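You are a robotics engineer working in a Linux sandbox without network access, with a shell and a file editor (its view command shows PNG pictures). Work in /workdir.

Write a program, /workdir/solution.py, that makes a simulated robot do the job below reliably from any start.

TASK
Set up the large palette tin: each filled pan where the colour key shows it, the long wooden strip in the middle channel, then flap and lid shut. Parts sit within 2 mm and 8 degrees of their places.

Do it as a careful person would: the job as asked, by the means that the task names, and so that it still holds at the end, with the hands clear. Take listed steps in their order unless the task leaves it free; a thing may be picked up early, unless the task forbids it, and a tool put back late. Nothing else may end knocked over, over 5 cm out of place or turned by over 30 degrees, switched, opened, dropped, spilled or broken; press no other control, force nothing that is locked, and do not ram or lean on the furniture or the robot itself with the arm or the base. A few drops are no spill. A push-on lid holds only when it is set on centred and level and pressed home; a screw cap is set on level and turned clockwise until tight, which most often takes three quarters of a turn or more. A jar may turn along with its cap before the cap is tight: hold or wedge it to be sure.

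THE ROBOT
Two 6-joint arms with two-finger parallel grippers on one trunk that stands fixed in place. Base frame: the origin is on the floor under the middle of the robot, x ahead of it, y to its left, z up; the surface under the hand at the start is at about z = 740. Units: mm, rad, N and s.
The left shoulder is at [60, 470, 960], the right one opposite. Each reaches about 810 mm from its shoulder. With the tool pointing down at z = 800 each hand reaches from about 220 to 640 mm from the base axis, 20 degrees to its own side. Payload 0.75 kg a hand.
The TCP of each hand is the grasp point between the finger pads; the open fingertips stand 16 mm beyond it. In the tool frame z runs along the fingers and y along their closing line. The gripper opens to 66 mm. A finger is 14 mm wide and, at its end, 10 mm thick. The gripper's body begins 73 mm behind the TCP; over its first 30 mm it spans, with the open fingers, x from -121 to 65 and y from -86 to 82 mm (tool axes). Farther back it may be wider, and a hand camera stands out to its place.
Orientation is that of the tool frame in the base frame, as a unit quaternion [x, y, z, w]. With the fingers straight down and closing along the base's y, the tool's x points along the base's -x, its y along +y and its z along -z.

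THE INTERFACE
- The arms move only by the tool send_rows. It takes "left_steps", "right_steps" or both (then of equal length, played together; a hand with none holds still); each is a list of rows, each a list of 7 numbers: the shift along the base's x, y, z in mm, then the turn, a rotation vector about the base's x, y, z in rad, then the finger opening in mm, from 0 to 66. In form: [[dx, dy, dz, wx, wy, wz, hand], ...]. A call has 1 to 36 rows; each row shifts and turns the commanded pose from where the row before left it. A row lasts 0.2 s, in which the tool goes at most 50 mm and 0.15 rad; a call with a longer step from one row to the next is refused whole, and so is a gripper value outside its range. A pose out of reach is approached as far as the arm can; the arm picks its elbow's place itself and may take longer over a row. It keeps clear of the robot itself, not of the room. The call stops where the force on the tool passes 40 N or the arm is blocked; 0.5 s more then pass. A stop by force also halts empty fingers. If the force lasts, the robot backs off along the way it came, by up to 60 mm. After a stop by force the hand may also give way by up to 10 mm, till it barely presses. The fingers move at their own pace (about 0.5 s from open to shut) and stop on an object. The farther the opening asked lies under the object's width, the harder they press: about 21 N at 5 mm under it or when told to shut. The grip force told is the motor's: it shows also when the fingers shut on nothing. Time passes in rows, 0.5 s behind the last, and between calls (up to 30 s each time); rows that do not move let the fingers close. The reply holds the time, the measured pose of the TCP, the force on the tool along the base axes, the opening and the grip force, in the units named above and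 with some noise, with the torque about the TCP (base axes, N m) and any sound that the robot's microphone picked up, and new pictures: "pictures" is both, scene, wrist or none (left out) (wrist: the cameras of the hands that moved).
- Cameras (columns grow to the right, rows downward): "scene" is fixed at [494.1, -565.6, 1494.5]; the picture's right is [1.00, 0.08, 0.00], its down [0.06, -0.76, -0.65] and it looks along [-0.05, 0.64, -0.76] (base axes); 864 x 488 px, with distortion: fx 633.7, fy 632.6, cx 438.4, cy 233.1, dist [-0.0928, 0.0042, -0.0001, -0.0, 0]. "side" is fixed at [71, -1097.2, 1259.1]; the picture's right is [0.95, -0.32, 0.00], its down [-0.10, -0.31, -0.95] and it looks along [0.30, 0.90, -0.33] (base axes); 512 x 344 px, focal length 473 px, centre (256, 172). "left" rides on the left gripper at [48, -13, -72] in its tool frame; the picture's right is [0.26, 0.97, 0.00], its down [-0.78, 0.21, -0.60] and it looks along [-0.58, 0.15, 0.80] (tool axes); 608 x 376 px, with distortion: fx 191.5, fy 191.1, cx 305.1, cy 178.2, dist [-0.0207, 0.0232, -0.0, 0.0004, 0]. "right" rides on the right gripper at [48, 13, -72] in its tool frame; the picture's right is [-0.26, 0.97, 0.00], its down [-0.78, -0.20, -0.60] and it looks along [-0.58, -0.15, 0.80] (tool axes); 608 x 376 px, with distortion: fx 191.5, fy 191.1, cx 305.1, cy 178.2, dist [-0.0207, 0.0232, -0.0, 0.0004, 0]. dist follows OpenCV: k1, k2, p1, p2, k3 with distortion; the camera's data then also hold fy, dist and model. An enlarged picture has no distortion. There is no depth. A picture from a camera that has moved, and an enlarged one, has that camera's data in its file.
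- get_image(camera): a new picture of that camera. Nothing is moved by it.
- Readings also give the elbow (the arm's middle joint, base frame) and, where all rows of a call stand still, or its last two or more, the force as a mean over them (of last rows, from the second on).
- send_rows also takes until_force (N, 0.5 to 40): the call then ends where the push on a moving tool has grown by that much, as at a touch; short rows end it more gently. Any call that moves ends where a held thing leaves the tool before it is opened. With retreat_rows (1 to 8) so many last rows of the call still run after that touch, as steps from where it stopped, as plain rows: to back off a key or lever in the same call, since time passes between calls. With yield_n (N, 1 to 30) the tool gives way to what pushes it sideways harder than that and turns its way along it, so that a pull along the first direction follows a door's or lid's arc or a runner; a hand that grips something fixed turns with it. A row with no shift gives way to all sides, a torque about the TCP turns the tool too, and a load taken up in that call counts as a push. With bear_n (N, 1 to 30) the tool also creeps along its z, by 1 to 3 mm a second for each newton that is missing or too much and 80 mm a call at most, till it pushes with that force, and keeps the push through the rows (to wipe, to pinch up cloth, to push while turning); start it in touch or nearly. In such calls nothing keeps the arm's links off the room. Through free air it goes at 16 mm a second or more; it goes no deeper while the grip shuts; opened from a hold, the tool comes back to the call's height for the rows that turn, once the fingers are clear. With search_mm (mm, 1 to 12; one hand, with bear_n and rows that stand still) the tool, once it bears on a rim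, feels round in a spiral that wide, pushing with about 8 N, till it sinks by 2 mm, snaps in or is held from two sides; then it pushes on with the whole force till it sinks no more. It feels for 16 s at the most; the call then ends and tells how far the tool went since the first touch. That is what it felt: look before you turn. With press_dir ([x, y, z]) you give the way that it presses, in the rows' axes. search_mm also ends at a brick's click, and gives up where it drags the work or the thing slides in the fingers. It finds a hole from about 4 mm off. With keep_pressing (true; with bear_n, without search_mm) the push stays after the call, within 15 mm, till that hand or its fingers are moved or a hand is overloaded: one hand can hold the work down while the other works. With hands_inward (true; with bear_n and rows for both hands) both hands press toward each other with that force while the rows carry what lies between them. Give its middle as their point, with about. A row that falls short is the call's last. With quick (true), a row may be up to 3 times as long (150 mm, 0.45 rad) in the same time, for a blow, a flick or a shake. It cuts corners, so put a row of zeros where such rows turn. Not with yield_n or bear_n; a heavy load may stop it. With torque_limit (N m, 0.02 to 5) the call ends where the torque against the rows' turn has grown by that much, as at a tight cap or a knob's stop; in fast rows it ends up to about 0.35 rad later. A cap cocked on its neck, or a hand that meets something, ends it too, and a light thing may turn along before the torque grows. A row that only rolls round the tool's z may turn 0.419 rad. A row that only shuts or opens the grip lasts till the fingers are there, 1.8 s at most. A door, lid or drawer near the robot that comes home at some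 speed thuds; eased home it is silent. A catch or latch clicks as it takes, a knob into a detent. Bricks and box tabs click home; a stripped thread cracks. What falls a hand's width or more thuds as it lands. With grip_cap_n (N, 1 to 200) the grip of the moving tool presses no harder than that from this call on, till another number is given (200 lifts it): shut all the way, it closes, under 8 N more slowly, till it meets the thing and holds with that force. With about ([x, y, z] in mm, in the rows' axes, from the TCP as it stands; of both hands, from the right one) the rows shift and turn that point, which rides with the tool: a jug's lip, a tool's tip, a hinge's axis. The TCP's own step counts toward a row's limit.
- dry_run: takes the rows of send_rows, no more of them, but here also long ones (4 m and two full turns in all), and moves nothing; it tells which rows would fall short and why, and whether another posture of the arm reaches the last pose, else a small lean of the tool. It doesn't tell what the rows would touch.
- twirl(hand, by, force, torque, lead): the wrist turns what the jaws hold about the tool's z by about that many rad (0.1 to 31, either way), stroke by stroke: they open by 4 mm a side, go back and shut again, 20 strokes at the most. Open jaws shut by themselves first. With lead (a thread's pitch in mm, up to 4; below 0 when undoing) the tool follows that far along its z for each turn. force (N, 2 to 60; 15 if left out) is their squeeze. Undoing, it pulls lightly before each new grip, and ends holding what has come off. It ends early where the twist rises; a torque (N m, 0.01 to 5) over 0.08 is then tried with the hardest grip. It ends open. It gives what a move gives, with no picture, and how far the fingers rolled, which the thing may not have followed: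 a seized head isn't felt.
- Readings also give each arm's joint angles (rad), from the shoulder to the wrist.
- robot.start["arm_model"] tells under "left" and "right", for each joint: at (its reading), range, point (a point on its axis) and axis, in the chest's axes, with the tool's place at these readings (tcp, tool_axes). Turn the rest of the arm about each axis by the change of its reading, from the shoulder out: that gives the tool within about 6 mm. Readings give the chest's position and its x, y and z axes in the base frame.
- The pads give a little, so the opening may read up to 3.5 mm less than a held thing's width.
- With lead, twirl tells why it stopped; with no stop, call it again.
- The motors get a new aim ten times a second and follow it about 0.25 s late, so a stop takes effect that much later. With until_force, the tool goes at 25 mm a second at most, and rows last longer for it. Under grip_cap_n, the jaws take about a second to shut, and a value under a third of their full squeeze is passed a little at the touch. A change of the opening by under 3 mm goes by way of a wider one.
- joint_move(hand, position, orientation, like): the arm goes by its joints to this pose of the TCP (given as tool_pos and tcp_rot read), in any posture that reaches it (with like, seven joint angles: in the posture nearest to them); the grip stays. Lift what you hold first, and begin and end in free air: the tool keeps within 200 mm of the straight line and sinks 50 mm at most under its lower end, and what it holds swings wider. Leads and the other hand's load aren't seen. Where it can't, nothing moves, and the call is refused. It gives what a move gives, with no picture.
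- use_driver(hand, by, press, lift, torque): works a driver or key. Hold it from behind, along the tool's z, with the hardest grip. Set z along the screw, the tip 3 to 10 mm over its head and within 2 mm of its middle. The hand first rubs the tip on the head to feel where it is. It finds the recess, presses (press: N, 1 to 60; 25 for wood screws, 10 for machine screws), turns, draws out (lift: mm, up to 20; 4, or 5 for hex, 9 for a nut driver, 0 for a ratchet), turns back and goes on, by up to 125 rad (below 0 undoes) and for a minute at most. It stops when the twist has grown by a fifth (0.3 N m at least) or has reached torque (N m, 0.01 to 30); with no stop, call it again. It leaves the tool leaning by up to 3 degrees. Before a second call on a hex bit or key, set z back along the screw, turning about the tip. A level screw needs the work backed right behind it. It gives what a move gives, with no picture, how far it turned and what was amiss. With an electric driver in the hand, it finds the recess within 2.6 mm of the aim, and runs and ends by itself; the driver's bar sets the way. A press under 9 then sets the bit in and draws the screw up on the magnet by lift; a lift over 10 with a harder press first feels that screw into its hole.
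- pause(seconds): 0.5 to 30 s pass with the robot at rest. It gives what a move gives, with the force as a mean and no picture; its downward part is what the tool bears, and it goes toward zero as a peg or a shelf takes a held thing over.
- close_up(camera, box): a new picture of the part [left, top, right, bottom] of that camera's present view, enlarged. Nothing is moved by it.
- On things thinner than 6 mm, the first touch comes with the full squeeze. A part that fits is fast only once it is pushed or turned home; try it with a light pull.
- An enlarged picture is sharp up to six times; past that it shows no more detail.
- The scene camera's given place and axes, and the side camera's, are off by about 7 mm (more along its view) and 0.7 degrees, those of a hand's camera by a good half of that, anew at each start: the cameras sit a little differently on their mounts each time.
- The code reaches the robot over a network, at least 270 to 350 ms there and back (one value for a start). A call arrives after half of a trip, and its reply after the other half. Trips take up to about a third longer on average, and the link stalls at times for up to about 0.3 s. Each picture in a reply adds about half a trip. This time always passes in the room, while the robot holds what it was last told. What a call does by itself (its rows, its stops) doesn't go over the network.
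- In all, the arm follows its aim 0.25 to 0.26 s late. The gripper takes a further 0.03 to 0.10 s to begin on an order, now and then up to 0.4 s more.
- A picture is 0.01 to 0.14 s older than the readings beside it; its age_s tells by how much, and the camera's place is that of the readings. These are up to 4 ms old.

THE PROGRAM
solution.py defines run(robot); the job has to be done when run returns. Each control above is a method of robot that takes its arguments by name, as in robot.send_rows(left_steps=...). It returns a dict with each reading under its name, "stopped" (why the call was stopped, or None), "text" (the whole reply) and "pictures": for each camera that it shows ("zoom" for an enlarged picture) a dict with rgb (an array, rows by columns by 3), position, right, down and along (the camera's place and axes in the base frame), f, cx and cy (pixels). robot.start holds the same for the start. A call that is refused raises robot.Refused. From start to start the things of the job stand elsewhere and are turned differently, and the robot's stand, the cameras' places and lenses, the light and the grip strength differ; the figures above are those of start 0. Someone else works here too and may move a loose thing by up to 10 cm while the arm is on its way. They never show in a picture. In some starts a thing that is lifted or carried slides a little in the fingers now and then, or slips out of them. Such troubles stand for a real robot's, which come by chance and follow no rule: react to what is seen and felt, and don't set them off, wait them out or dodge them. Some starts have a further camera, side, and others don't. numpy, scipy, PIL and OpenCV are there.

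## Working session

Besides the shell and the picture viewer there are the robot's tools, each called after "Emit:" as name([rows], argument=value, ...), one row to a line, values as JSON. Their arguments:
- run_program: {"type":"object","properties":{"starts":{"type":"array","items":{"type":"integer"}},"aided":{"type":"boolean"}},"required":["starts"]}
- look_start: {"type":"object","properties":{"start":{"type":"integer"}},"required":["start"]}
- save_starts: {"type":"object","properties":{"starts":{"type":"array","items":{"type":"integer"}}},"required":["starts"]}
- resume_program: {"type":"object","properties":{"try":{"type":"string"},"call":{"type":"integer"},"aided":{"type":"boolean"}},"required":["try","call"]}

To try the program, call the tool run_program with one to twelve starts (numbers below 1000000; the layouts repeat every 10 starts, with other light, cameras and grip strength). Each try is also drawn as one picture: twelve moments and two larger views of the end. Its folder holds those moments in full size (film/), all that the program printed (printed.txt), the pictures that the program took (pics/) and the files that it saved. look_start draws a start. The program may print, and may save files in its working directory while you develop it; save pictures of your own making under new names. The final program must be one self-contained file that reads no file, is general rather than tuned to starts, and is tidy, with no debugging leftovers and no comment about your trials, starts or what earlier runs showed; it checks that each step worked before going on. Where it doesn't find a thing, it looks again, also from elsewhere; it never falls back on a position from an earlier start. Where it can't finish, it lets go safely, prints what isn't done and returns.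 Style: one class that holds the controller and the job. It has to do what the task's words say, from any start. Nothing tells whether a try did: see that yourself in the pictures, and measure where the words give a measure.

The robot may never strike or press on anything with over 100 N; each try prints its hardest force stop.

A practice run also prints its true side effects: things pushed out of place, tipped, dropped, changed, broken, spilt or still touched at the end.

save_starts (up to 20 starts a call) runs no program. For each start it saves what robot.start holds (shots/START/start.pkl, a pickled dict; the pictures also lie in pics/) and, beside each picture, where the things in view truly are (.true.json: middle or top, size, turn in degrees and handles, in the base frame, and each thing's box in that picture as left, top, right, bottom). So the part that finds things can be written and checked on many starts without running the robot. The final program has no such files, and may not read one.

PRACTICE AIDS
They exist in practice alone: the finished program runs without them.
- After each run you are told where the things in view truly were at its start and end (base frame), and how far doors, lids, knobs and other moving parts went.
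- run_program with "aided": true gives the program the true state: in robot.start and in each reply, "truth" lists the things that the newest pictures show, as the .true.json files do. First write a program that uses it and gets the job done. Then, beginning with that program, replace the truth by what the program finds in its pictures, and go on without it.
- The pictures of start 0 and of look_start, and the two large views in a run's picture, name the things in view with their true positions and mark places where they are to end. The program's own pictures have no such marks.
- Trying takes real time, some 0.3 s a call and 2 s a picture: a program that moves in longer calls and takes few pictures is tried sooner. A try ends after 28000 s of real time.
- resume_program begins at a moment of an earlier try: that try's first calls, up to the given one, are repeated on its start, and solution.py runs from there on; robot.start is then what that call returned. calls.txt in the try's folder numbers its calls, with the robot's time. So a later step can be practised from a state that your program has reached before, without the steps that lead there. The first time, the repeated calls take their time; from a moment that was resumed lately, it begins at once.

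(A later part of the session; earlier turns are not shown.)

```bash
cd /workdir && wc -l src/*.py && cat src/p1_geom.py src/p2_edges.py
```

```text
  143 src/p1_geom.py
  161 src/p2_edges.py
  270 src/p3_models.py
  258 src/p4_motion.py
  274 src/p5_seeing.py
   91 src/p6_plan.py
   69 src/p7_handling.py
 1266 total
from itertools import product
from types import SimpleNamespace

import cv2
import numpy as np
from scipy.optimize import linear_sum_assignment
from scipy.spatial.transform import Rotation

HANDS = ("left", "right")
UP = np.array([0.0, 0.0, 1.0])

# Arm: elbow seen from the shoulder at zero angles, forearm, wrist to TCP (mm).
UPPER_ARM, FOREARM, HAND = (59.55, 300.0), 300.0, 199.8
JOINT_MIN = np.array([-3.0, -1.75, 0.68, -2.9, 0.25, -2.95])
JOINT_MAX = np.array([3.0, 1.15, 2.9, 2.9, 2.1, 2.95])
# The joints' sag under gravity, half their dead bands, and the run-up that frees them from sticking (rad).
JOINT_SAG = np.array([0, -24, -9, 0, -1, 0]) * 1e-3
JOINT_BAND = np.array([5.5, 15.5, 5, 2.5, 2, 4]) * 1e-3
RUN_UP = np.array([12, 22, 18, 20, 24, 20]) * 1e-3
# Doubt in an arm's joint zeros (rad) and in its camera's place (mm) and turn (rad) before calibration.
ARM_DOUBT = np.array([0.04, 0.008, 0.012, 0.05, 0.05, 0.05, 5, 5, 8, 0.008, 0.008, 0.008])
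OPEN = 66.0

# The room: table height, the corner (x, z) of the robot's deck, and the standing colour key, which leans back.
TABLE, DECK = 740.0, (186.0, 850.0)
NEAREST_CARD, CARD_LEAN = 600.0, 0.55
# The TCP's height for crossing the table, and the usual and the least height of the gripper's body over it.
CARRY, BODY_HEIGHT, LOW_BODY = TABLE + 46, 42.0, 20.0
# How far above a part's underside the fingertips hold it, so that they stay clear of the tin's rails and pans.
PAN_GRIP, STRIP_GRIP = 4.4, 6.8


def rot(vector):
    """Rotation matrix of a rotation vector."""
    return cv2.Rodrigues(np.asarray(vector, float))[0]


def rotvec(matrix):
    """Rotation vector of a rotation matrix."""
    m = matrix[:3, :3]
    v = 0.5 * np.array([m[2, 1] - m[1, 2], m[0, 2] - m[2, 0], m[1, 0] - m[0, 1]])
    sine, cosine = np.linalg.norm(v), 0.5 * (np.trace(m) - 1)
    if cosine < -0.99:
        return cv2.Rodrigues(np.ascontiguousarray(m))[0].ravel()
    return v if sine < 1e-9 else v * np.arctan2(sine, cosine) / sine


def ry(a):
    c, s = np.cos(a), np.sin(a)
    return np.array([[c, 0, s], [0, 1, 0], [-s, 0, c]])


def rz(a):
    c, s = np.cos(a), np.sin(a)
    return np.array([[c, -s, 0], [s, c, 0], [0, 0, 1]])


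def pose(rotation=np.eye(3), position=(0, 0, 0)):
    t = np.eye(4)
    t[:3, :3], t[:3, 3] = rotation, position
    return t


def flat_pose(x, y, z, yaw):
    return pose(rz(yaw), (x, y, z))


def yaw_of(t):
    return np.arctan2(t[1, 0] - t[0, 1], t[0, 0] + t[1, 1])


def inverse(t):
    return pose(t[:3, :3].T, -t[:3, :3].T @ t[:3, 3])


def apply(t, points):
    return np.asarray(points, float) @ t[:3, :3].T + t[:3, 3]


def shifted(t, shift):
    return pose(t[:3, :3], t[:3, 3] + shift)


def nudged(t, step):
    """The pose shifted by step[:3] and turned about its own origin by step[3:]."""
    return pose(rot(step[3:]) @ t[:3, :3], t[:3, 3] + step[:3])


def difference(a, b):
    """The step that nudges pose b to pose a."""
    return np.r_[a[:3, 3] - b[:3, 3], rotvec(a[:3, :3] @ b[:3, :3].T)]


def unit(v):
    return np.asarray(v, float) / np.linalg.norm(v)


def wrap(angle, period=2 * np.pi):
    return (angle + period / 2) % period - period / 2


def arm_frames(shoulder, q):
    """The TCP's pose, and a point on each joint's axis and its direction."""
    waist = rz(q[0])
    upper = waist @ ry(q[1])
    elbow = shoulder + upper @ (UPPER_ARM[0], 0, UPPER_ARM[1])
    fore = upper @ ry(q[2])
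    wrist = elbow + fore[:, 2] * FOREARM
    rolled = fore @ rz(q[3])
    tool = rolled @ ry(q[4]) @ rz(q[5])
    points = np.array([shoulder, shoulder, elbow, wrist, wrist, wrist])
    axes = np.array([UP, waist[:, 1], waist[:, 1], fore[:, 2], rolled[:, 1], tool[:, 2]])
    return pose(tool, wrist + tool[:, 2] * HAND), points, axes


def forward(shoulder, q):
    return arm_frames(shoulder, q)[0]


def joints_for(shoulder, t):
    """Joint angles (elbow up, wrist unflipped) for a TCP pose; the arm is stretched if it is too far."""
    w = t[:3, 3] - t[:3, 2] * HAND - shoulder
    upper, bend = np.hypot(*UPPER_ARM), np.arctan2(*UPPER_ARM)
    span = np.linalg.norm(w)
    elbow = np.arccos(np.clip((span ** 2 - upper ** 2 - FOREARM ** 2) / (2 * upper * FOREARM), -1, 1))
    q0 = np.arctan2(w[1], w[0])
    q1 = (np.arctan2(np.hypot(w[0], w[1]), w[2]) - bend
          - np.arctan2(FOREARM * np.sin(elbow), upper + FOREARM * np.cos(elbow)))
    m = (rz(q0) @ ry(q1 + elbow + bend)).T @ t[:3, :3]
    return np.array([q0, q1, elbow + bend, np.arctan2(m[1, 2], m[0, 2]),
                     np.arccos(np.clip(m[2, 2], -1, 1)), np.arctan2(m[2, 1], -m[2, 0])])


def in_range(q):
    return bool(np.all(q >= JOINT_MIN) and np.all(q <= JOINT_MAX))


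def tool_axes(heading, lean):
    """Tool pointing down with its camera facing the heading, the fingertips leaning that way too."""
    return rz(heading) @ ry(np.pi - lean)


PARKED = {"left": pose(tool_axes(0, 0), (310, 350, 990)), "right": pose(tool_axes(0, 0), (310, -350, 990))}


def make_view(picture):
    """An enlarged (distortion-free) picture, prepared for measuring."""
    rgb = np.asarray(picture["rgb"], np.float32)
    soft = cv2.GaussianBlur(rgb, (0, 0), 0.7)
    return SimpleNamespace(rgb=rgb, pale=soft.min(axis=2), warm=np.maximum(soft[..., 0] - soft[..., 2] + 25, 0),
                           lit=np.minimum(soft.max(axis=2), 120), f=picture["f"],
                           centre=np.array([picture["cx"], picture["cy"]]) - 0.5,
                           size=np.array(rgb.shape[1::-1]), free=np.ones(rgb.shape[:2], np.uint8))


def project(view, points):
    """Pixels of points given in the camera's frame."""
    return view.f * points[..., :2] / np.maximum(points[..., 2:], 1.0) + view.centre


def sample(image, pixels, nearest=False):
    """Values of an image at pixels (rows x columns x 2); zero outside it."""
    return cv2.remap(image, pixels.astype(np.float32), None, cv2.INTER_NEAREST if nearest else cv2.INTER_LINEAR)


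def outline(half_x, half_y, radius, z, step, x=0.0):
    """Edges round a level rounded rectangle that is brighter inside.

    An edge is four vectors: a point, its tangent, the way to the brighter side and the side it shows from.
    """
    rows = []
    for side in range(4):
        a, b = (half_x, half_y) if side % 2 == 0 else (half_y, half_x)
        count = max(1, round(2 * (b - radius) / step))
        part = [(a, s * (b - radius), 0.0) for s in (np.arange(count) * 2 + 1) / count - 1]
        count = round(radius * np.pi / 2 / step)
        part += [(a - radius + radius * np.cos(t), b - radius + radius * np.sin(t), t)
                 for t in (np.arange(count) + 0.5) * np.pi / 2 / max(count, 1)]
        for u, v, t in part:
            outward = rz(side * np.pi / 2 + t)
            rows.append([rz(side * np.pi / 2) @ (u, v, z) + (x, 0, 0), outward[:, 1], -outward[:, 0], UP])
    return np.array(rows)


def segment(start, end, bright, step, face=UP):
    """Edges along a straight line."""
    start, end = np.asarray(start, float), np.asarray(end, float)
    count = max(1, round(np.linalg.norm(end - start) / step))
    rows = np.empty((count, 4, 3))
    rows[:, 0] = start + np.outer((np.arange(count) + 0.5) / count, end - start)
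    rows[:, 1], rows[:, 2], rows[:, 3] = unit(end - start), bright, face
    return rows


def flipped(edges):
    """The same edges, brighter on the other side."""
    return edges * np.array([1, 1, -1, 1])[:, None]


def faced(edges, sign):
    """The same edges, showing only from their brighter (1) or darker (-1) side."""
    return np.concatenate([edges[:, :3], sign * edges[:, 2:3]], axis=1)


def showing(edges, eye, boxes=()):
    """The edges that face the eye and aren't behind a box."""
    edges = edges[np.sum((eye - edges[:, 0]) * edges[:, 3], axis=1) > 0]
    return edges[~hidden(edges[:, 0], eye, boxes)]


def placed(t, edges):
    out = edges @ t[:3, :3].T
    out[:, 0] += t[:3, 3]
    return out


def hidden(points, eye, boxes):
    """Which points lie behind one of the boxes (pose, low corner, high corner), seen from the eye."""
    out = np.zeros(len(points), bool)
    for t, low, high in boxes:
        back = inverse(t)
        start = apply(back, eye)
        ray = apply(back, points) - start
        ray[np.abs(ray) < 1e-9] = 1e-9
        a, b = (low - start) / ray, (high - start) / ray
        enter, leave = np.minimum(a, b).max(axis=1), np.maximum(a, b).min(axis=1)
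        out |= (enter < leave) & (enter < 0.999) & (leave > 0)
    return out


def edge_slopes(view, edges, reach, channel):
    """For edges in the camera's frame: which are in view, their pixels, normals and the slope across each."""
    points = edges[:, 0]
    pixels = project(view, points)
    along = project(view, points + 0.1 * edges[:, 1]) - pixels
    along /= np.linalg.norm(along, axis=1, keepdims=True) + 1e-9
    normal = along[:, ::-1] * (1, -1)
    normal *= np.sign(np.sum(normal * (project(view, points + 0.1 * edges[:, 2]) - pixels), axis=1, keepdims=True))
    offsets = np.arange(-reach - 2, reach + 3)
    line = pixels[:, None] + normal[:, None] * offsets[:, None]
    usable = (points[:, 2] > 20) & sample(view.free, line, nearest=True).all(axis=1)
    values = sum(sample(getattr(view, channel), line + k * along[:, None]) for k in (-2, 0, 2)) / 3
    slopes = (values[:, 2:] - values[:, :-2]) / (values[:, 2:] + values[:, :-2] + 40)
    return usable, pixels, normal, slopes


def match_edges(view, edges, reach, channel="pale"):
    """The picture's edge nearest to each model edge: pixel, normal and weight (zero where there is none)."""
    usable, pixels, normal, slopes = edge_slopes(view, edges, reach, channel)
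    middle = slopes[:, 1:-1]
    offsets = np.arange(-reach, reach + 1)
    peaks = (middle >= slopes[:, :-2]) & (middle > slopes[:, 2:]) & (middle > 0.012)
    merit = np.where(peaks, np.sqrt(np.abs(middle)), 0) * np.exp(-0.5 * (offsets / (0.8 * reach)) ** 2)
    best, row = merit.argmax(axis=1), np.arange(len(edges))
    before, peak, after = slopes[row, best], slopes[row, best + 1], slopes[row, best + 2]
    shift = offsets[best] + 0.5 * (before - after) / np.minimum(before - 2 * peak + after, -1e-6)
    weight = np.where(usable & (merit[row, best] > 0), np.minimum(peak / 0.08, 1.0), 0)
    return usable, pixels + normal * np.where(weight > 0, shift, 0)[:, None], normal, weight


def fit_pose(views, edges_from, guess, spread, reaches, channel="pale"):
    """Refine an object's pose in the camera's frame on its edges.

    edges_from(eye) gives the edges that show from an eye in the object's frame. spread is the doubt in the
    guess (mm and rad, object's axes); reaches are the search widths of the passes (mm).
    """
    t, prior = guess, np.diag(1 / np.asarray(spread, float) ** 2)
    for reach_mm in reaches:
        edges = edges_from(inverse(t)[:3, 3])
        seen, terms = 0, []
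        for view in views:
            moved = placed(t, edges)
            inside = (np.abs(project(view, moved[:, 0]) - view.size / 2) < view.size / 2).all(axis=1)
            if inside.sum() < 3:
                continue
            reach = int(np.clip(round(reach_mm * view.f / np.median(moved[inside, 0, 2])), 2, 40))
            usable, pixels, normal, weight = match_edges(view, moved[inside], reach, channel)
            seen += usable.sum()
            keep = weight > 0
            terms.append((view, edges[inside][keep, 0], pixels[keep], normal[keep], weight[keep], reach))
        information, agreeing = prior, 0
        for _ in range(4):
            offset = np.r_[(t[:3, 3] - guess[:3, 3]) @ guess[:3, :3], rotvec(guess[:3, :3].T @ t[:3, :3])]
            information, pull, agreeing = prior.copy(), -prior @ offset, 0
            for view, points, pixels, normal, weight, reach in terms:
                p = apply(t, points)
                miss = np.sum((pixels - project(view, p)) * normal, axis=1)
                across = np.c_[normal, -np.sum(normal * p[:, :2], axis=1) / p[:, 2]] * view.f / p[:, 2:] @ t[:3, :3]
                jacobian = np.c_[across, np.cross(points, across)]
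                w = weight / (1 + (miss / (0.3 * reach)) ** 2) ** 2 / max(0.3 * reach, 1.0) ** 2
                information += jacobian.T @ (jacobian * w[:, None])
                pull += jacobian.T @ (w * miss)
                agreeing += np.sum(np.abs(miss) < max(1.2, 0.25 * reach))
            step = np.linalg.solve(information, pull)
            t = t @ pose(rot(step[3:]), step[:3])
    return SimpleNamespace(pose=t, share=agreeing / max(seen, 1), count=agreeing,
                           doubt=np.sqrt(np.diag(np.linalg.inv(information))), information=information - prior)


def fit_noise(fit, wobble):
    """The covariance of a fitted pose in its own axes, with the camera's pose wobbling by so much."""
    turn, place = fit.pose[:3, :3].T, fit.pose[:3, 3]
    lever = np.block([[turn, turn @ np.cross(np.eye(3), place).T], [np.zeros((3, 3)), turn]]) * wobble
    return np.linalg.inv(fit.information / 4 + np.diag([1e-3] * 3 + [10] * 3)) + lever @ lever.T
```

```bash
cd /workdir && cat src/p3_models.py src/p4_motion.py
```

```text
# The tin's frame: origin on the table under its middle, x toward the open lid, z up (mm).
FLOOR, RIM, PITCH, ROW = 2.3, 16.0, 21.53, 25.0
SLOTS = [flat_pose(x, k * PITCH, FLOOR, 0) for x in (-ROW, ROW) for k in range(3, -4, -1)]
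CHANNEL = flat_pose(0, 0, FLOOR, 0)
SWATCHES = np.array([(x, k * 19.88, 8.2) for x in (89.25, 131.4) for k in range(3, -4, -1)])
# Half sizes of the loose parts. Their frames lie in the middle of their undersides, x across the tin.
PAN, STRIP, PART_HEIGHT = (15.0, 9.5), (7.5, 74.0), 10.0
# Hinged leaves as they lie open: hinge (x, z), the side they lie on, and the corners of their boxes.
LEAVES = {
    "flap": SimpleNamespace(hinge=(-49.0, 17.0), side=-1, low=(-145, -78.6, 16.2), high=(-49, 78.6, 17.3)),
    "lid": SimpleNamespace(hinge=(52.4, 16.0), side=1, low=(52.7, -83, 7.3), high=(157.6, 83, 16)),
}
# The middle between the fingers' ends, in the tool frame: of the pads, which touch, and of the tips, which show.
FINGERTIP, FINGER_POINT = np.array([0.3, 0.0, 15.4]), np.array([2.7, 0.0, 17.5])
PAD_HALF_WIDTH, PAD_THICKNESS = 7.0, 10.5


def swing(name, angle):
    """The motion, in the tin's frame, of a leaf that is raised by an angle from lying open."""
    leaf = LEAVES[name]
    hinge = pose(position=(leaf.hinge[0], 0, leaf.hinge[1]))
    return hinge @ pose(ry(-leaf.side * angle)) @ inverse(hinge)


def part_box(t, half):
    return t, np.array([-half[0], -half[1], 0]), np.array([*half, PART_HEIGHT])


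def corners(box):
    t, low, high = box
    return apply(t, list(product(*zip(low, high))))


def distance_to(box, points):
    """How near the nearest of these points is to a box, along the box's axes."""
    t, low, high = box
    local = (points - t[:3, 3]) @ t[:3, :3]
    return np.maximum(low - local, local - high).max(axis=1).min(initial=np.inf)


def tin_model(step=3.0):
    """The tin's edges by part: outer rim, inner details, and the two leaves as they lie open."""
    def ends(edges):
        return edges[np.abs(edges[:, 2, 1]) > 0.6]

    rim = [faced(ends(outline(51.85, 83, 8, 16, step)), 1), faced(ends(outline(51.95, 83.1, 8, 15.75, step)), -1)]
    inner = np.concatenate([faced(flipped(outline(50.3, 81.4, 6.1, 14.85, step)), -1),
                            faced(flipped(outline(49.9, 81.05, 6.1, 15.05, step)), 1)])
    inside = [inner[inner[:, 2, 0] > -0.6]]
    flap = outline(48, 78.6, 8.8, 17.1, step, -97)
    flap = [flap[flap[:, 0, 0] < -58]]
    flap += [segment((-48.9, a, 17.1), (-48.9, b, 17.1), (-1, 0, 0), step) for a, b in ((-69, -60), (-30, 30), (60, 69))]
    lid = np.concatenate([faced(outline(52.5, 83.1, 8.4, 15.9, step, 105.15), 1),
                          faced(outline(52.65, 83.3, 8.4, 15, step, 105.15), -1)])
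    lid = [lid[lid[:, 0, 0] > 55]]
    for s in (-1, 1):
        for y in (np.arange(6) - 2.5) * 23.88:
            inside.append(segment((52.33 + s * 1.12, y - 4, 16.1), (52.33 + s * 1.12, y + 4, 16.1), (s, 0, 0), step))
            inside.append(segment((52, y + s * 6.18, 16.1), (52.6, y + s * 6.18, 16.1), (0, s, 0), step))
        for x, y, z in SWATCHES:
            lid.append(segment((x + s * 12.5, y - 7, z), (x + s * 12.5, y + 7, z), (s, 0, 0), 2 * step))
            lid.append(segment((x - 10, y + s * 8.76, z), (x + 10, y + s * 8.76, z), (0, s, 0), 2 * step))
        for x, y, _ in (slot[:3, 3] for slot in SLOTS):
            rib, rail, channel = y + s * 9.61, x + s * 15.07, np.sign(x) * 7.6
            inside.append(segment((x - 13, rib, 2.45), (x + 13, rib, 2.45), (0, -s, 0), step, (0, -s, 0)))
            inside.append(segment((rail, y - 8, 2.45), (rail, y + 8, 2.45), (-s, 0, 0), step, (-s, 0, 0)))
            if s * x > 0:
                inside.append(segment((channel, y - 8, 2.45), (channel, y + 8, 2.45), (-s, 0, 0), step, (-s, 0, 0)))
    return {name: np.concatenate(rows) for name, rows in dict(rim=rim, inside=inside, flap=flap, lid=lid).items()}


def straight(edges):
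    return edges[np.abs(edges[:, 2]).max(axis=1) > 0.99]


def pan_model(step=1.0):
    """A pan's edges: the outside of its white shell, and the inside of its rim against the paint."""
    shell = [faced(outline(14.9, 9.4, 1.5, 10, step), 1), faced(outline(15, 9.5, 1.5, 9.8, step), -1)]
    paint = [faced(flipped(outline(13.75, 8.25, 1.2, 9.6, step)), -1),
             faced(flipped(outline(13.85, 8.35, 1.2, 10, step)), 1)]
    return straight(np.concatenate(shell)), straight(np.concatenate(paint))


def strip_model(step=2.0):
    """The outline of the strip's top, and the foot of the sides that show."""
    return straight(np.concatenate([outline(*STRIP, 0.8, 9.9, step), faced(outline(*STRIP, 0.8, 0.1, step), -1)]))


def finger_model(gap):
    """The open fingers' silhouettes as the hand's own camera sees them, in the tool frame."""
    rows = []
    for s in (-1, 1):
        def at(x, y, back):
            return FINGER_POINT + (x, s * (gap / 2 + 0.25 + y), -back)
        rows += [segment(at(5.37, 1.71, 1), at(9.74, 10.63, 22), (0, s, 0), 1.0),
                 segment(at(4.2, 0, 0), at(-4.2, 0, 0), (0, -s, 0), 0.8),
                 segment(at(-5.37, 0.04, 1), at(-9.74, 0.88, 22), (0, -s, 0), 1.0)]
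    return np.concatenate(rows)


def finger_points(gap, backs, pads=True):
    """Corners of each finger's cross-sections at these distances from its end, in the tool frame."""
    tip, wide, thick = (FINGERTIP, PAD_HALF_WIDTH, PAD_THICKNESS) if pads else (FINGER_POINT, 0, 0)
    return np.array([[tip + (x * np.clip(5.2 + 0.3 * back, wide, 22),
                             s * (gap / 2 + y * max(1.5 + 0.43 * back, thick)), -back)
                      for back in backs for x in (-1, 1) for y in (0, 1)] for s in (-1, 1)])


TIN_EDGES, (PAN_SHELL, PAN_PAINT), STRIP_EDGES = tin_model(), pan_model(), strip_model()
RIMS = {half: np.concatenate([outline(*half, 0.5, z, 6)[:, 0] for z in (0, PART_HEIGHT)]) for half in (PAN, STRIP)}
TIN_WALLS = [(np.eye(4), np.array(low), np.array(high)) for low, high in (
    ((-51.5, 81.5, 0), (51.5, 82.5, 15)), ((-51.5, -82.5, 0), (51.5, -81.5, 15)),
    ((50.5, -82, 0), (51.5, 82, 15)), ((-51.5, -82, 0), (-50.5, 82, 15)))]
# Points on the gripper's body: the finger rail, its housing, the camera, the box opposite to it, the wrist.
BODY = np.concatenate([segment((x, y * s, z), (u, v * s, w), UP, 11)[:, 0]
                       for s in (-1, 1) for (x, y, z), (u, v, w) in (
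    ((24, 0, -73), (24, 90, -73)), ((-24, 0, -73), (-24, 90, -73)), ((-29, 85, -73), (29, 85, -73)),
    ((24, 85, -70), (24, 85, -105)), ((-24, 85, -70), (-24, 85, -105)), ((30, 55, -73), (37, 15, -73)),
    ((-30, 55, -73), (-37, 15, -73)), ((46, 24, -60), (68, 24, -77)), ((50, 0, -63), (50, 24, -63)),
    ((64, 0, -74), (64, 24, -74)), ((64, 24, -74), (45, 45, -215)), ((-111, 24, -74), (-50, 20, -108)),
    ((-106, 0, -77), (-106, 24, -77)), ((-106, 24, -77), (-127, 24, -123)), ((-125, 24, -118), (-45, 45, -215)))])


def cover(view, points, margin):
    """Mark the outline of these points (camera's frame) as not to be measured."""
    hull = cv2.convexHull(np.clip(project(view, points), -5000, 5000).round().astype(np.int32))
    cv2.fillConvexPoly(view.free, hull, 0)
    cv2.polylines(view.free, [hull], True, 0, max(1, round(2 * margin * view.f / 100)))


def top_view(view, camera, z, centre, half, scale):
    """The picture laid out on a level plane (scale mm a pixel; x along columns, y along rows), and its mask."""
    steps = np.arange(-half, half + scale / 2, scale)
    x, y = np.meshgrid(centre[0] + steps, centre[1] + steps)
    points = apply(inverse(camera), np.dstack([x, y, np.full_like(x, z)]))
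    pixels = project(view, points)
    shrink = scale * view.f / np.linalg.norm(camera[:3, 3] - (*centre[:2], z))
    image = cv2.GaussianBlur(view.rgb, (0, 0), 0.4 * shrink) if shrink > 1.5 else view.rgb
    valid = (sample(view.free, pixels, nearest=True) > 0) & (points[..., 2] > 20)
    return SimpleNamespace(rgb=sample(image, pixels), valid=valid, x=x, y=y, z=z, scale=scale)


def best_places(top, layers, score, angles, count, apart):
    """The best (score, level pose) of a pattern in a top view.

    score(band) rates every place, where band(layer, x, y, half_x, half_y) is the mean of a layer over a
    rectangle in the pattern's own frame.
    """
    size = top.x.shape[0]
    middle, found = (size - 1) / 2, []
    for angle in angles:
        warp = cv2.getRotationMatrix2D((middle, middle), np.degrees(angle), 1)
        turned = [cv2.warpAffine(layer.astype(np.float32), warp, (size, size)) for layer in layers]
        means = {}

        def band(layer, x, y, half_x, half_y):
            key = (layer, 2 * round(half_x / top.scale) + 1, 2 * round(half_y / top.scale) + 1)
            if key not in means:
                means[key] = cv2.blur(turned[layer], key[1:], borderType=cv2.BORDER_CONSTANT)
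            shift = np.float32([[1, 0, -x / top.scale], [0, 1, -y / top.scale]])
            return cv2.warpAffine(means[key], shift, (size, size))

        rating = score(band)
        rows, columns = np.nonzero((rating > 0) & (rating >= cv2.dilate(rating, np.ones((9, 9)))))
        for i in np.argsort(-rating[rows, columns])[:count]:
            offset = rz(angle) @ (columns[i] - middle, rows[i] - middle, 0) * top.scale
            found.append((rating[rows[i], columns[i]], top.x.mean() + offset[0], top.y.mean() + offset[1], angle))
    kept = []
    for rating, x, y, angle in sorted(found, reverse=True):
        if len(kept) < count and all(np.hypot(x - t[0, 3], y - t[1, 3]) > apart for _, t in kept):
            kept.append((rating, flat_pose(x, y, top.z, angle)))
    return kept


def tin_places(top):
    """Likely places of the open tin: white flap, grey tray and the lid's two bands of colours."""
    pale = np.log(top.rgb.min(axis=2) + 20)
    colour = (top.rgb.max(axis=2) - top.rgb.min(axis=2)) / (top.rgb.max(axis=2) + 20)

    def score(band):
        def mean(layer, *rectangle):
            return band(layer, *rectangle) / np.maximum(band(2, *rectangle), 0.05)
        flap, tray = (-97, 0, 42, 72), (0, 0, 46, 76)
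        beside = [(-97, 90, 42, 6), (-97, -90, 42, 6), (-156, 0, 6, 72), (0, 94, 46, 6), (0, -94, 46, 6)]
        paint = mean(1, 89, 0, 9, 60) + mean(1, 131, 0, 9, 60) - 2 * mean(1, 110, 0, 4, 60)
        contrast = sum(band(2, *b) * (mean(0, *flap) - mean(0, *b) + mean(1, *b)) for b in beside) / 5
        seen = np.minimum(band(2, *flap), band(2, *tray)) > 0.3
        return seen * (contrast + band(2, 110, 0, 30, 60) * paint - 3 * mean(1, *flap) - 3 * mean(1, *tray)
                       + np.minimum(mean(0, *flap) - mean(0, *tray), 0.15))

    layers = [pale * top.valid, colour * top.valid, top.valid]
    return best_places(top, layers, score, np.radians(np.arange(0, 360, 6)), 5, 10)


def pan_places(top):
    """Likely places of pans: a white rim that stands out on all four sides."""
    pale = np.log(top.rgb.min(axis=2) + 20)

    def score(band):
        weakest, outward = np.inf, 0
        for x, y, half_x, half_y in ((1, 0, 0, 6), (-1, 0, 0, 6), (0, 1, 10, 0), (0, -1, 10, 0)):
            inner, rim, outer = (band(0, x * (14.4 + d), y * (8.9 + d), half_x, half_y) for d in (-2.5, 0, 2.5))
            weakest = np.minimum(weakest, rim - np.minimum(inner, outer))
            outward = outward + (rim - outer) / 4
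        return (band(1, 0, 0, 15, 10) > 0.97) * (np.minimum(weakest, outward) - 0.06)

    return best_places(top, [pale, top.valid], score, np.radians(np.arange(0, 180, 7.5)), 30, 12)


def strip_places(top):
    """Likely places of the strip: a bar of wood's colour, of its size, with none round it."""
    red, green, blue = np.moveaxis(top.rgb + 10, 2, 0)
    wood = (red > 1.35 * blue) & (green > 0.6 * red) & (green < 0.9 * red) & top.valid

    def score(band):
        inside = np.minimum(np.minimum(band(0, 0, 60, 5, 11), band(0, 0, -60, 5, 11)), band(0, 0, 0, 5, 70))
        beside = band(0, 20, 0, 2, 70) + band(0, -20, 0, 2, 70) + band(0, 0, 87, 5, 3) + band(0, 0, -87, 5, 3)
        return inside - beside + 0.3 * band(0, 0, 0, 9, 78) - 0.8

    return best_places(top, [wood], score, np.radians(np.arange(0, 180, 3)), 3, 20)


def colour_at(view, t, half_x, half_y):
    """Median colour of a level patch round a pose in the camera's frame, or None if it is out of sight."""
    x, y = np.meshgrid(np.linspace(-half_x, half_x, 15), np.linspace(-half_y, half_y, 15))
    pixels = project(view, apply(t, np.dstack([x, y, 0 * x])))
    free = sample(view.free, pixels, nearest=True) > 0
    return np.median(sample(view.rgb, pixels)[free], axis=0) if free.mean() > 0.5 else None


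def tint(colour, white):
    """A paint's colour against a white beside it, in CIE Lab with lightness weighted down."""
    return cv2.cvtColor(np.clip(0.9 * colour / white, 0, 1).astype(np.float32)[None, None],
                        cv2.COLOR_RGB2Lab)[0, 0] * (0.7, 1, 1)


def pan_tint(view, t):
    """The tint of the paint in a pan at this pose in the camera's frame, or None if it is out of sight."""
    paint = colour_at(view, shifted(t, 9.4 * t[:3, 2]), 10.5, 5.5)
    rim = project(view, apply(t, outline(14.4, 8.9, 1.2, PART_HEIGHT, 1.0)[:, 0]))[None]
    whites = sample(view.rgb, rim)[sample(view.free, rim, nearest=True) > 0]
    if paint is None or len(whites) < 20:
        return None
    return tint(paint, whites[np.argsort(whites.min(axis=1))[len(whites) * 2 // 3:]].mean(axis=0))


def square(t, half_x, half_y):
    """The corners of a rectangle round a pose."""
    return apply(t, [(x, y, 0) for x in (-half_x, half_x) for y in (-half_y, half_y)])


# The cells of the map of the table.
GROUND = np.dstack(np.broadcast_arrays(*np.meshgrid(np.arange(150.0, 800, 4), np.arange(-600.0, 600, 4)), TABLE))
# The middle of the part of a hand's picture that the fingers leave free.
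SIGHT = unit((0, -0.55, 1))
# What the calibrated arm's model still misses in the camera's place (mm) and turn (rad).
WOBBLE = np.array([0.35, 0.35, 0.35, 0.002, 0.002, 0.002])


def grip(turn, lean, depth, along=0.0):
    """A part's pose in the tool frame, for a tool of this heading and lean whose pads reach so deep down it."""
    axes = tool_axes(turn, lean)
    middle = rz(turn) @ (4 * np.sin(lean), 0, PART_HEIGHT - depth + PAD_HALF_WIDTH * abs(np.sin(lean)))
    return inverse(pose(axes, middle + (0, along, 0) - axes @ FINGERTIP))


def both_ways(t):
    return t, t @ flat_pose(0, 0, 0, np.pi)


def camera_pose(picture):
    """The camera's pose as the readings give it."""
    u, _, v = np.linalg.svd(np.array([picture["right"], picture["down"], picture["along"]], float).T)
    return pose(u @ v, picture["position"])


class PaletteJob:
    """Fills the palette tin and shuts it. Poses are true ones: readings corrected by the calibration."""

    def __init__(self, robot):
        self.robot = robot
        self.reading = robot.start
        chest = np.array(robot.start["chest position"], float)
        self.shoulder = {hand: chest + robot.start["arm_model"][hand]["point"][1] for hand in HANDS}
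        self.aim = {hand: self.read_pose(hand) for hand in HANDS}
        self.gap = {hand: OPEN for hand in HANDS}
        # How far each joint's command leads it while it moves backward and forward.
        self.lag = {hand: np.array([JOINT_SAG - JOINT_BAND, JOINT_SAG + JOINT_BAND]) for hand in HANDS}
        self.lens = {hand: robot.start["pictures"][hand] for hand in HANDS}
        self.nominal_mount = {hand: inverse(self.aim[hand]) @ camera_pose(self.lens[hand]) for hand in HANDS}
        # Calibration: joint offsets and camera mount of each arm, then x, y and yaw of each stand of the tin.
        self.state = np.zeros(24)
        self.doubt = np.diag(np.r_[ARM_DOUBT, ARM_DOUBT] ** 2)
        self.sightings = []
        self.card_foot = NEAREST_CARD
        self.angle = {name: 0.0 for name in LEAVES}
        self.key = {}
        self.ground = np.full(GROUND.shape, np.nan)
        self.bare = np.zeros(GROUND.shape[:2], bool)
        self.loose = []
        self.seated = {}
        self.held = {hand: None for hand in HANDS}

    # ---- Where things are -------------------------------------------------------------------------

    def read_pose(self, hand):
        return pose(Rotation.from_quat(self.reading[hand + "_tcp_rot"]).as_matrix(), self.reading[hand + "_tool_pos"])

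    def motors(self, hand):
        return joints_for(self.shoulder[hand], self.read_pose(hand))

    @staticmethod
    def part(hand):
        """Where an arm's numbers lie in the calibration."""
        return np.arange(12) + 12 * HANDS.index(hand)

    def tool(self, hand, motors=None, state=None):
        state = self.state if state is None else state
        motors = self.motors(hand) if motors is None else motors
        return forward(self.shoulder[hand], motors + state[self.part(hand)[:6]])

    def motors_for(self, hand, t):
        return joints_for(self.shoulder[hand], t) - self.state[self.part(hand)[:6]]

    def mount(self, hand, state=None):
        numbers = (self.state if state is None else state)[self.part(hand)[6:]]
        return self.nominal_mount[hand] @ pose(rot(numbers[3:]), numbers[:3])

    def camera(self, hand, motors=None, state=None):
        return self.tool(hand, motors, state) @ self.mount(hand, state)

    @property
    def stands(self):
        """In how many places the tin has been seen to stand."""
        return (len(self.state) - 24) // 3

    def tin(self, state=None, stand=-1):
        x, y, yaw = (self.state if state is None else state)[24:].reshape(-1, 3)[stand]
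        return flat_pose(x, y, TABLE, yaw)

    def leaf_box(self, name, angle=None):
        """A leaf's box in the tin's frame."""
        leaf = LEAVES[name]
        return swing(name, self.angle[name] if angle is None else angle), np.array(leaf.low), np.array(leaf.high)

    def tin_boxes(self):
        """The tin's walls, its leaves and the parts seated in it, in its frame."""
        return TIN_WALLS + [self.leaf_box(name) for name in LEAVES] + [
            part_box(CHANNEL, STRIP) if place == "strip" else part_box(SLOTS[place], PAN) for place in self.seated]

    def obstacles(self, without=None):
        boxes = [(self.tin() @ t, low, high) for t, low, high in self.tin_boxes()] if self.stands else []
        return boxes + [part_box(thing.pose, thing.half) for thing in self.loose if thing is not without]

    # ---- What the arms can do ---------------------------------------------------------------------

    def reachable(self, hand, t):
        return in_range(self.motors_for(hand, t))

    def room_clear(self, t, gap, lowest=BODY_HEIGHT):
        """Whether a hand at this pose keeps off the table, the robot's deck and the standing colour key."""
        body = apply(t, BODY)
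        x, _, z = np.vstack([body, apply(t, finger_points(gap, (0, 60)).reshape(-1, 3))]).T
        return (body[:, 2].min() > TABLE + lowest and z.min() > TABLE
                and not np.any((x < DECK[0]) & (z < DECK[1]))
                and np.all(x < self.card_foot + CARD_LEAN * (z - TABLE) - 8))

    @staticmethod
    def things_clear(t, gap, boxes, margin, load=None):
        """Whether the hand, and the part that it holds, keep a margin from these boxes."""
        points = [finger_points(gap, (0, 4, 8, 12, 18, 26, 36, 48, 60)).reshape(-1, 3)]
        if load is not None:
            points.append(apply(load.hold, RIMS[load.half]))
        points, body = apply(t, np.vstack(points)), apply(t, BODY)
        for box in boxes:
            top = corners(box)[:, 2].max()
            if (distance_to(box, points[points[:, 2] < top + margin]) < margin
                    or distance_to(box, body[body[:, 2] < top + 7]) < 7):
                return False
        return True

    def line(self, hand, start, end, step=28.0):
        """Poses from start to end: the wrist goes straight, and the TCP's height changes evenly."""
        shoulder = self.shoulder[hand]
        a, b = joints_for(shoulder, start), joints_for(shoulder, end)
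        wrists = [t[:3, 3] - HAND * t[:3, 2] for t in (start, end)]

        def at(u):
            t = forward(shoulder, a + u * (b - a))
            t[:3, 3] = (1 - u) * wrists[0] + u * wrists[1] + HAND * t[:3, 2]
            t[2, 3] = (1 - u) * start[2, 3] + u * end[2, 3]
            return t

        probes = [at(u) for u in np.linspace(0, 1, 7)]
        steps = np.array([difference(q, p) for p, q in zip(probes, probes[1:])])
        count = 6 * max(np.linalg.norm(steps[:, :3], axis=1).max() / step,
                        np.linalg.norm(steps[:, 3:], axis=1).max() / 0.135)
        count = max(1, int(np.ceil(count)))
        return [at(u) for u in np.arange(1, count + 1) / count]

    def route(self, hand, end):
        """Poses that take the hand to a pose, as low over the table as is clear; None if no way is found."""
        start, load, boxes = self.tool(hand), self.held[hand], self.obstacles()
        gap = max(self.gap[hand], self.reading[hand + "_finger_gap"])

        def raised(t, z):
            return shifted(t, (0, 0, max(0.0, z - t[2, 3])))

        def drawn_in(t, amount):
            toward = unit((np.array([330.0, self.shoulder[hand][1] * 0.4, t[2, 3]]) - t[:3, 3]) + 1e-6)
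            return shifted(t, amount * toward)

        for height, inward in ((0, 0), (0, 40), (15, 40), (0, 90), (50, 90), (110, 0), (110, 90), (160, 150)):
            a, b = raised(start, CARRY + height), raised(end, CARRY + height)
            stops = [a, drawn_in(a, inward), drawn_in(b, inward), b] if inward else [a, b]
            legs = [self.line(hand, p, q, 20) for p, q in zip(stops, stops[1:])]
            if all(self.reachable(hand, t) and self.room_clear(t, gap) and self.things_clear(t, gap, boxes, 3, load)
                   for leg in legs for t in leg[:-1]):
                stops = [start] + stops + [end]
                return [t for p, q in zip(stops, stops[1:]) if np.abs(difference(q, p)).max() > 1e-3
                        for t in self.line(hand, p, q)] or [end]
        return None

    # ---- Moving -----------------------------------------------------------------------------------

    def anchor(self, hand, t):
        """Set the commanded pose outright, so that later rows start from a known pose."""
        self.reading = self.robot.joint_move(hand=hand, position=t[:3, 3].tolist(),
                                             orientation=Rotation.from_matrix(t[:3, :3]).as_quat().tolist())
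        self.aim[hand] = t

    def command(self, hand, aims, **options):
        """Play these commanded joint angles, a row each. Returns whether the call ran to its end."""
        rows = []
        for aim in aims:
            t = forward(self.shoulder[hand], aim)
            step = difference(t, self.aim[hand])
            count = int(max(np.linalg.norm(step[:3]) / 49, np.linalg.norm(step[3:]) / 0.148)) + 1
            rows += [[*(step / count), float(self.gap[hand])]] * count
            self.aim[hand] = t
        for first in range(0, len(rows), 36):
            self.reading = self.robot.send_rows(**{hand + "_steps": rows[first:first + 36]}, **options)
            if self.reading["stopped"] or "out of reach" in self.reading["text"]:
                self.aim[hand] = self.read_pose(hand)
                self.reading = self.robot.send_rows(**{hand + "_steps": [[0, 0, 12, 0, 0, 0, self.gap[hand]]] * 3})
                self.anchor(hand, self.read_pose(hand))
                return False
        return True

    def commanded(self, hand):
        return joints_for(self.shoulder[hand], self.aim[hand])

    def follow(self, hand, path, rest=1, **options):
        """Take the joints along a path, each commanded ahead by its friction and sag."""
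        previous = self.motors(hand)
        lead = self.commanded(hand) - previous
        backward, ahead = self.lag[hand]
        aims, way = [], np.zeros(6)
        for q in path:
            moving = np.abs(q - previous) > 5e-4
            way = np.where(moving, q - previous, way)
            wanted = np.where(moving, np.where(q > previous, ahead, backward), lead)
            if not aims and np.abs(wanted - lead).max() > 0.012:
                aims.append(previous + lead + 0.75 * (wanted - lead))
            lead, previous = wanted, q
            aims.append(q + lead)
        done = self.command(hand, aims + aims[-1:] * rest, **options)
        if done and len(path) > 2:
            lead, last = self.commanded(hand) - self.motors(hand), path[-1] - path[-3]
            for side, sign in enumerate((-1, 1)):
                clear = (sign * last > 0.008) & (np.abs(lead - self.lag[hand][side]) < 0.02)
                self.lag[hand][side] += 0.2 * clear * (lead - self.lag[hand][side])
        return done

    def go(self, hand, end, step=28.0, rest=1):
        """Move straight to a pose."""
        return self.follow(hand, [self.motors_for(hand, t) for t in self.line(hand, self.tool(hand), end, step)], rest)

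    def travel(self, hand, end):
        """Move to a pose round what is in the way."""
        other = HANDS[1 - HANDS.index(hand)]
        if np.linalg.norm(self.tool(other)[:3, 3] - PARKED[other][:3, 3]) > 40:
            self.park(other)
        path = self.route(hand, end)
        return path is not None and self.follow(hand, [self.motors_for(hand, t) for t in path], rest=2)

    def park(self, hand):
        path = self.route(hand, PARKED[hand])
        if path is None or not self.follow(hand, [self.motors_for(hand, t) for t in path]):
            raise RuntimeError(f"the {hand} hand found no clear way back")

    def set_gap(self, hand, gap, **options):
        self.gap[hand] = gap
        self.command(hand, [self.commanded(hand)] * 2, **options)
        return self.reading[hand + "_finger_gap"]

    def settle(self, hand, target, point, tolerance, tries=12):
        """Bring a point of the tool to where the target pose has it, within (level, height) tolerances.

        The joints stick and slip, so the same short approach from above is repeated until one ends well.
        """
        goal = self.motors_for(hand, target)
        downward = goal - self.motors_for(hand, shifted(target, (0, 0, 5)))
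        run = RUN_UP * np.r_[1, 1, 1, np.where(downward[3:] < 0, -1, 1)]
        backward, ahead = self.lag[hand]
        coming, going = np.where(run > 0, ahead, backward), np.where(run > 0, backward, ahead)
        for attempt in range(tries):
            start = goal - run + going
            if not self.command(hand, [start, start] + [goal - u * run + coming for u in (0.7, 0.42, 0.18, 0, 0, 0)]):
                return False
            miss = apply(self.tool(hand), point) - apply(target, point)
            ease = 1 + max(0, attempt - 5) / 6
            if np.linalg.norm(miss[:2]) < ease * tolerance[0] and abs(miss[2]) < ease * tolerance[1]:
                return True
            coming = coming + (goal - self.motors(hand)) / (attempt + 1.6)
        return False

    def sink(self, hand, point, shift):
        """After settle, lower a point of the tool by a short shift, moving as few joints as can be."""
        t, origins, axes = arm_frames(self.shoulder[hand], self.motors(hand) + self.state[self.part(hand)[:6]])
        used = [1, 3, 4, 5]
        jacobian = np.c_[np.cross(axes, apply(t, point) - origins), 25 * axes][used].T
        change = np.zeros(6)
        change[used] = np.linalg.lstsq(jacobian, np.r_[shift, 0, 0, 0], rcond=None)[0]
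        start, count = self.commanded(hand), max(2, round(np.linalg.norm(shift) / 2.5))
        return self.command(hand, [start + change * min(1, k / count) for k in range(1, count + 3)])
```

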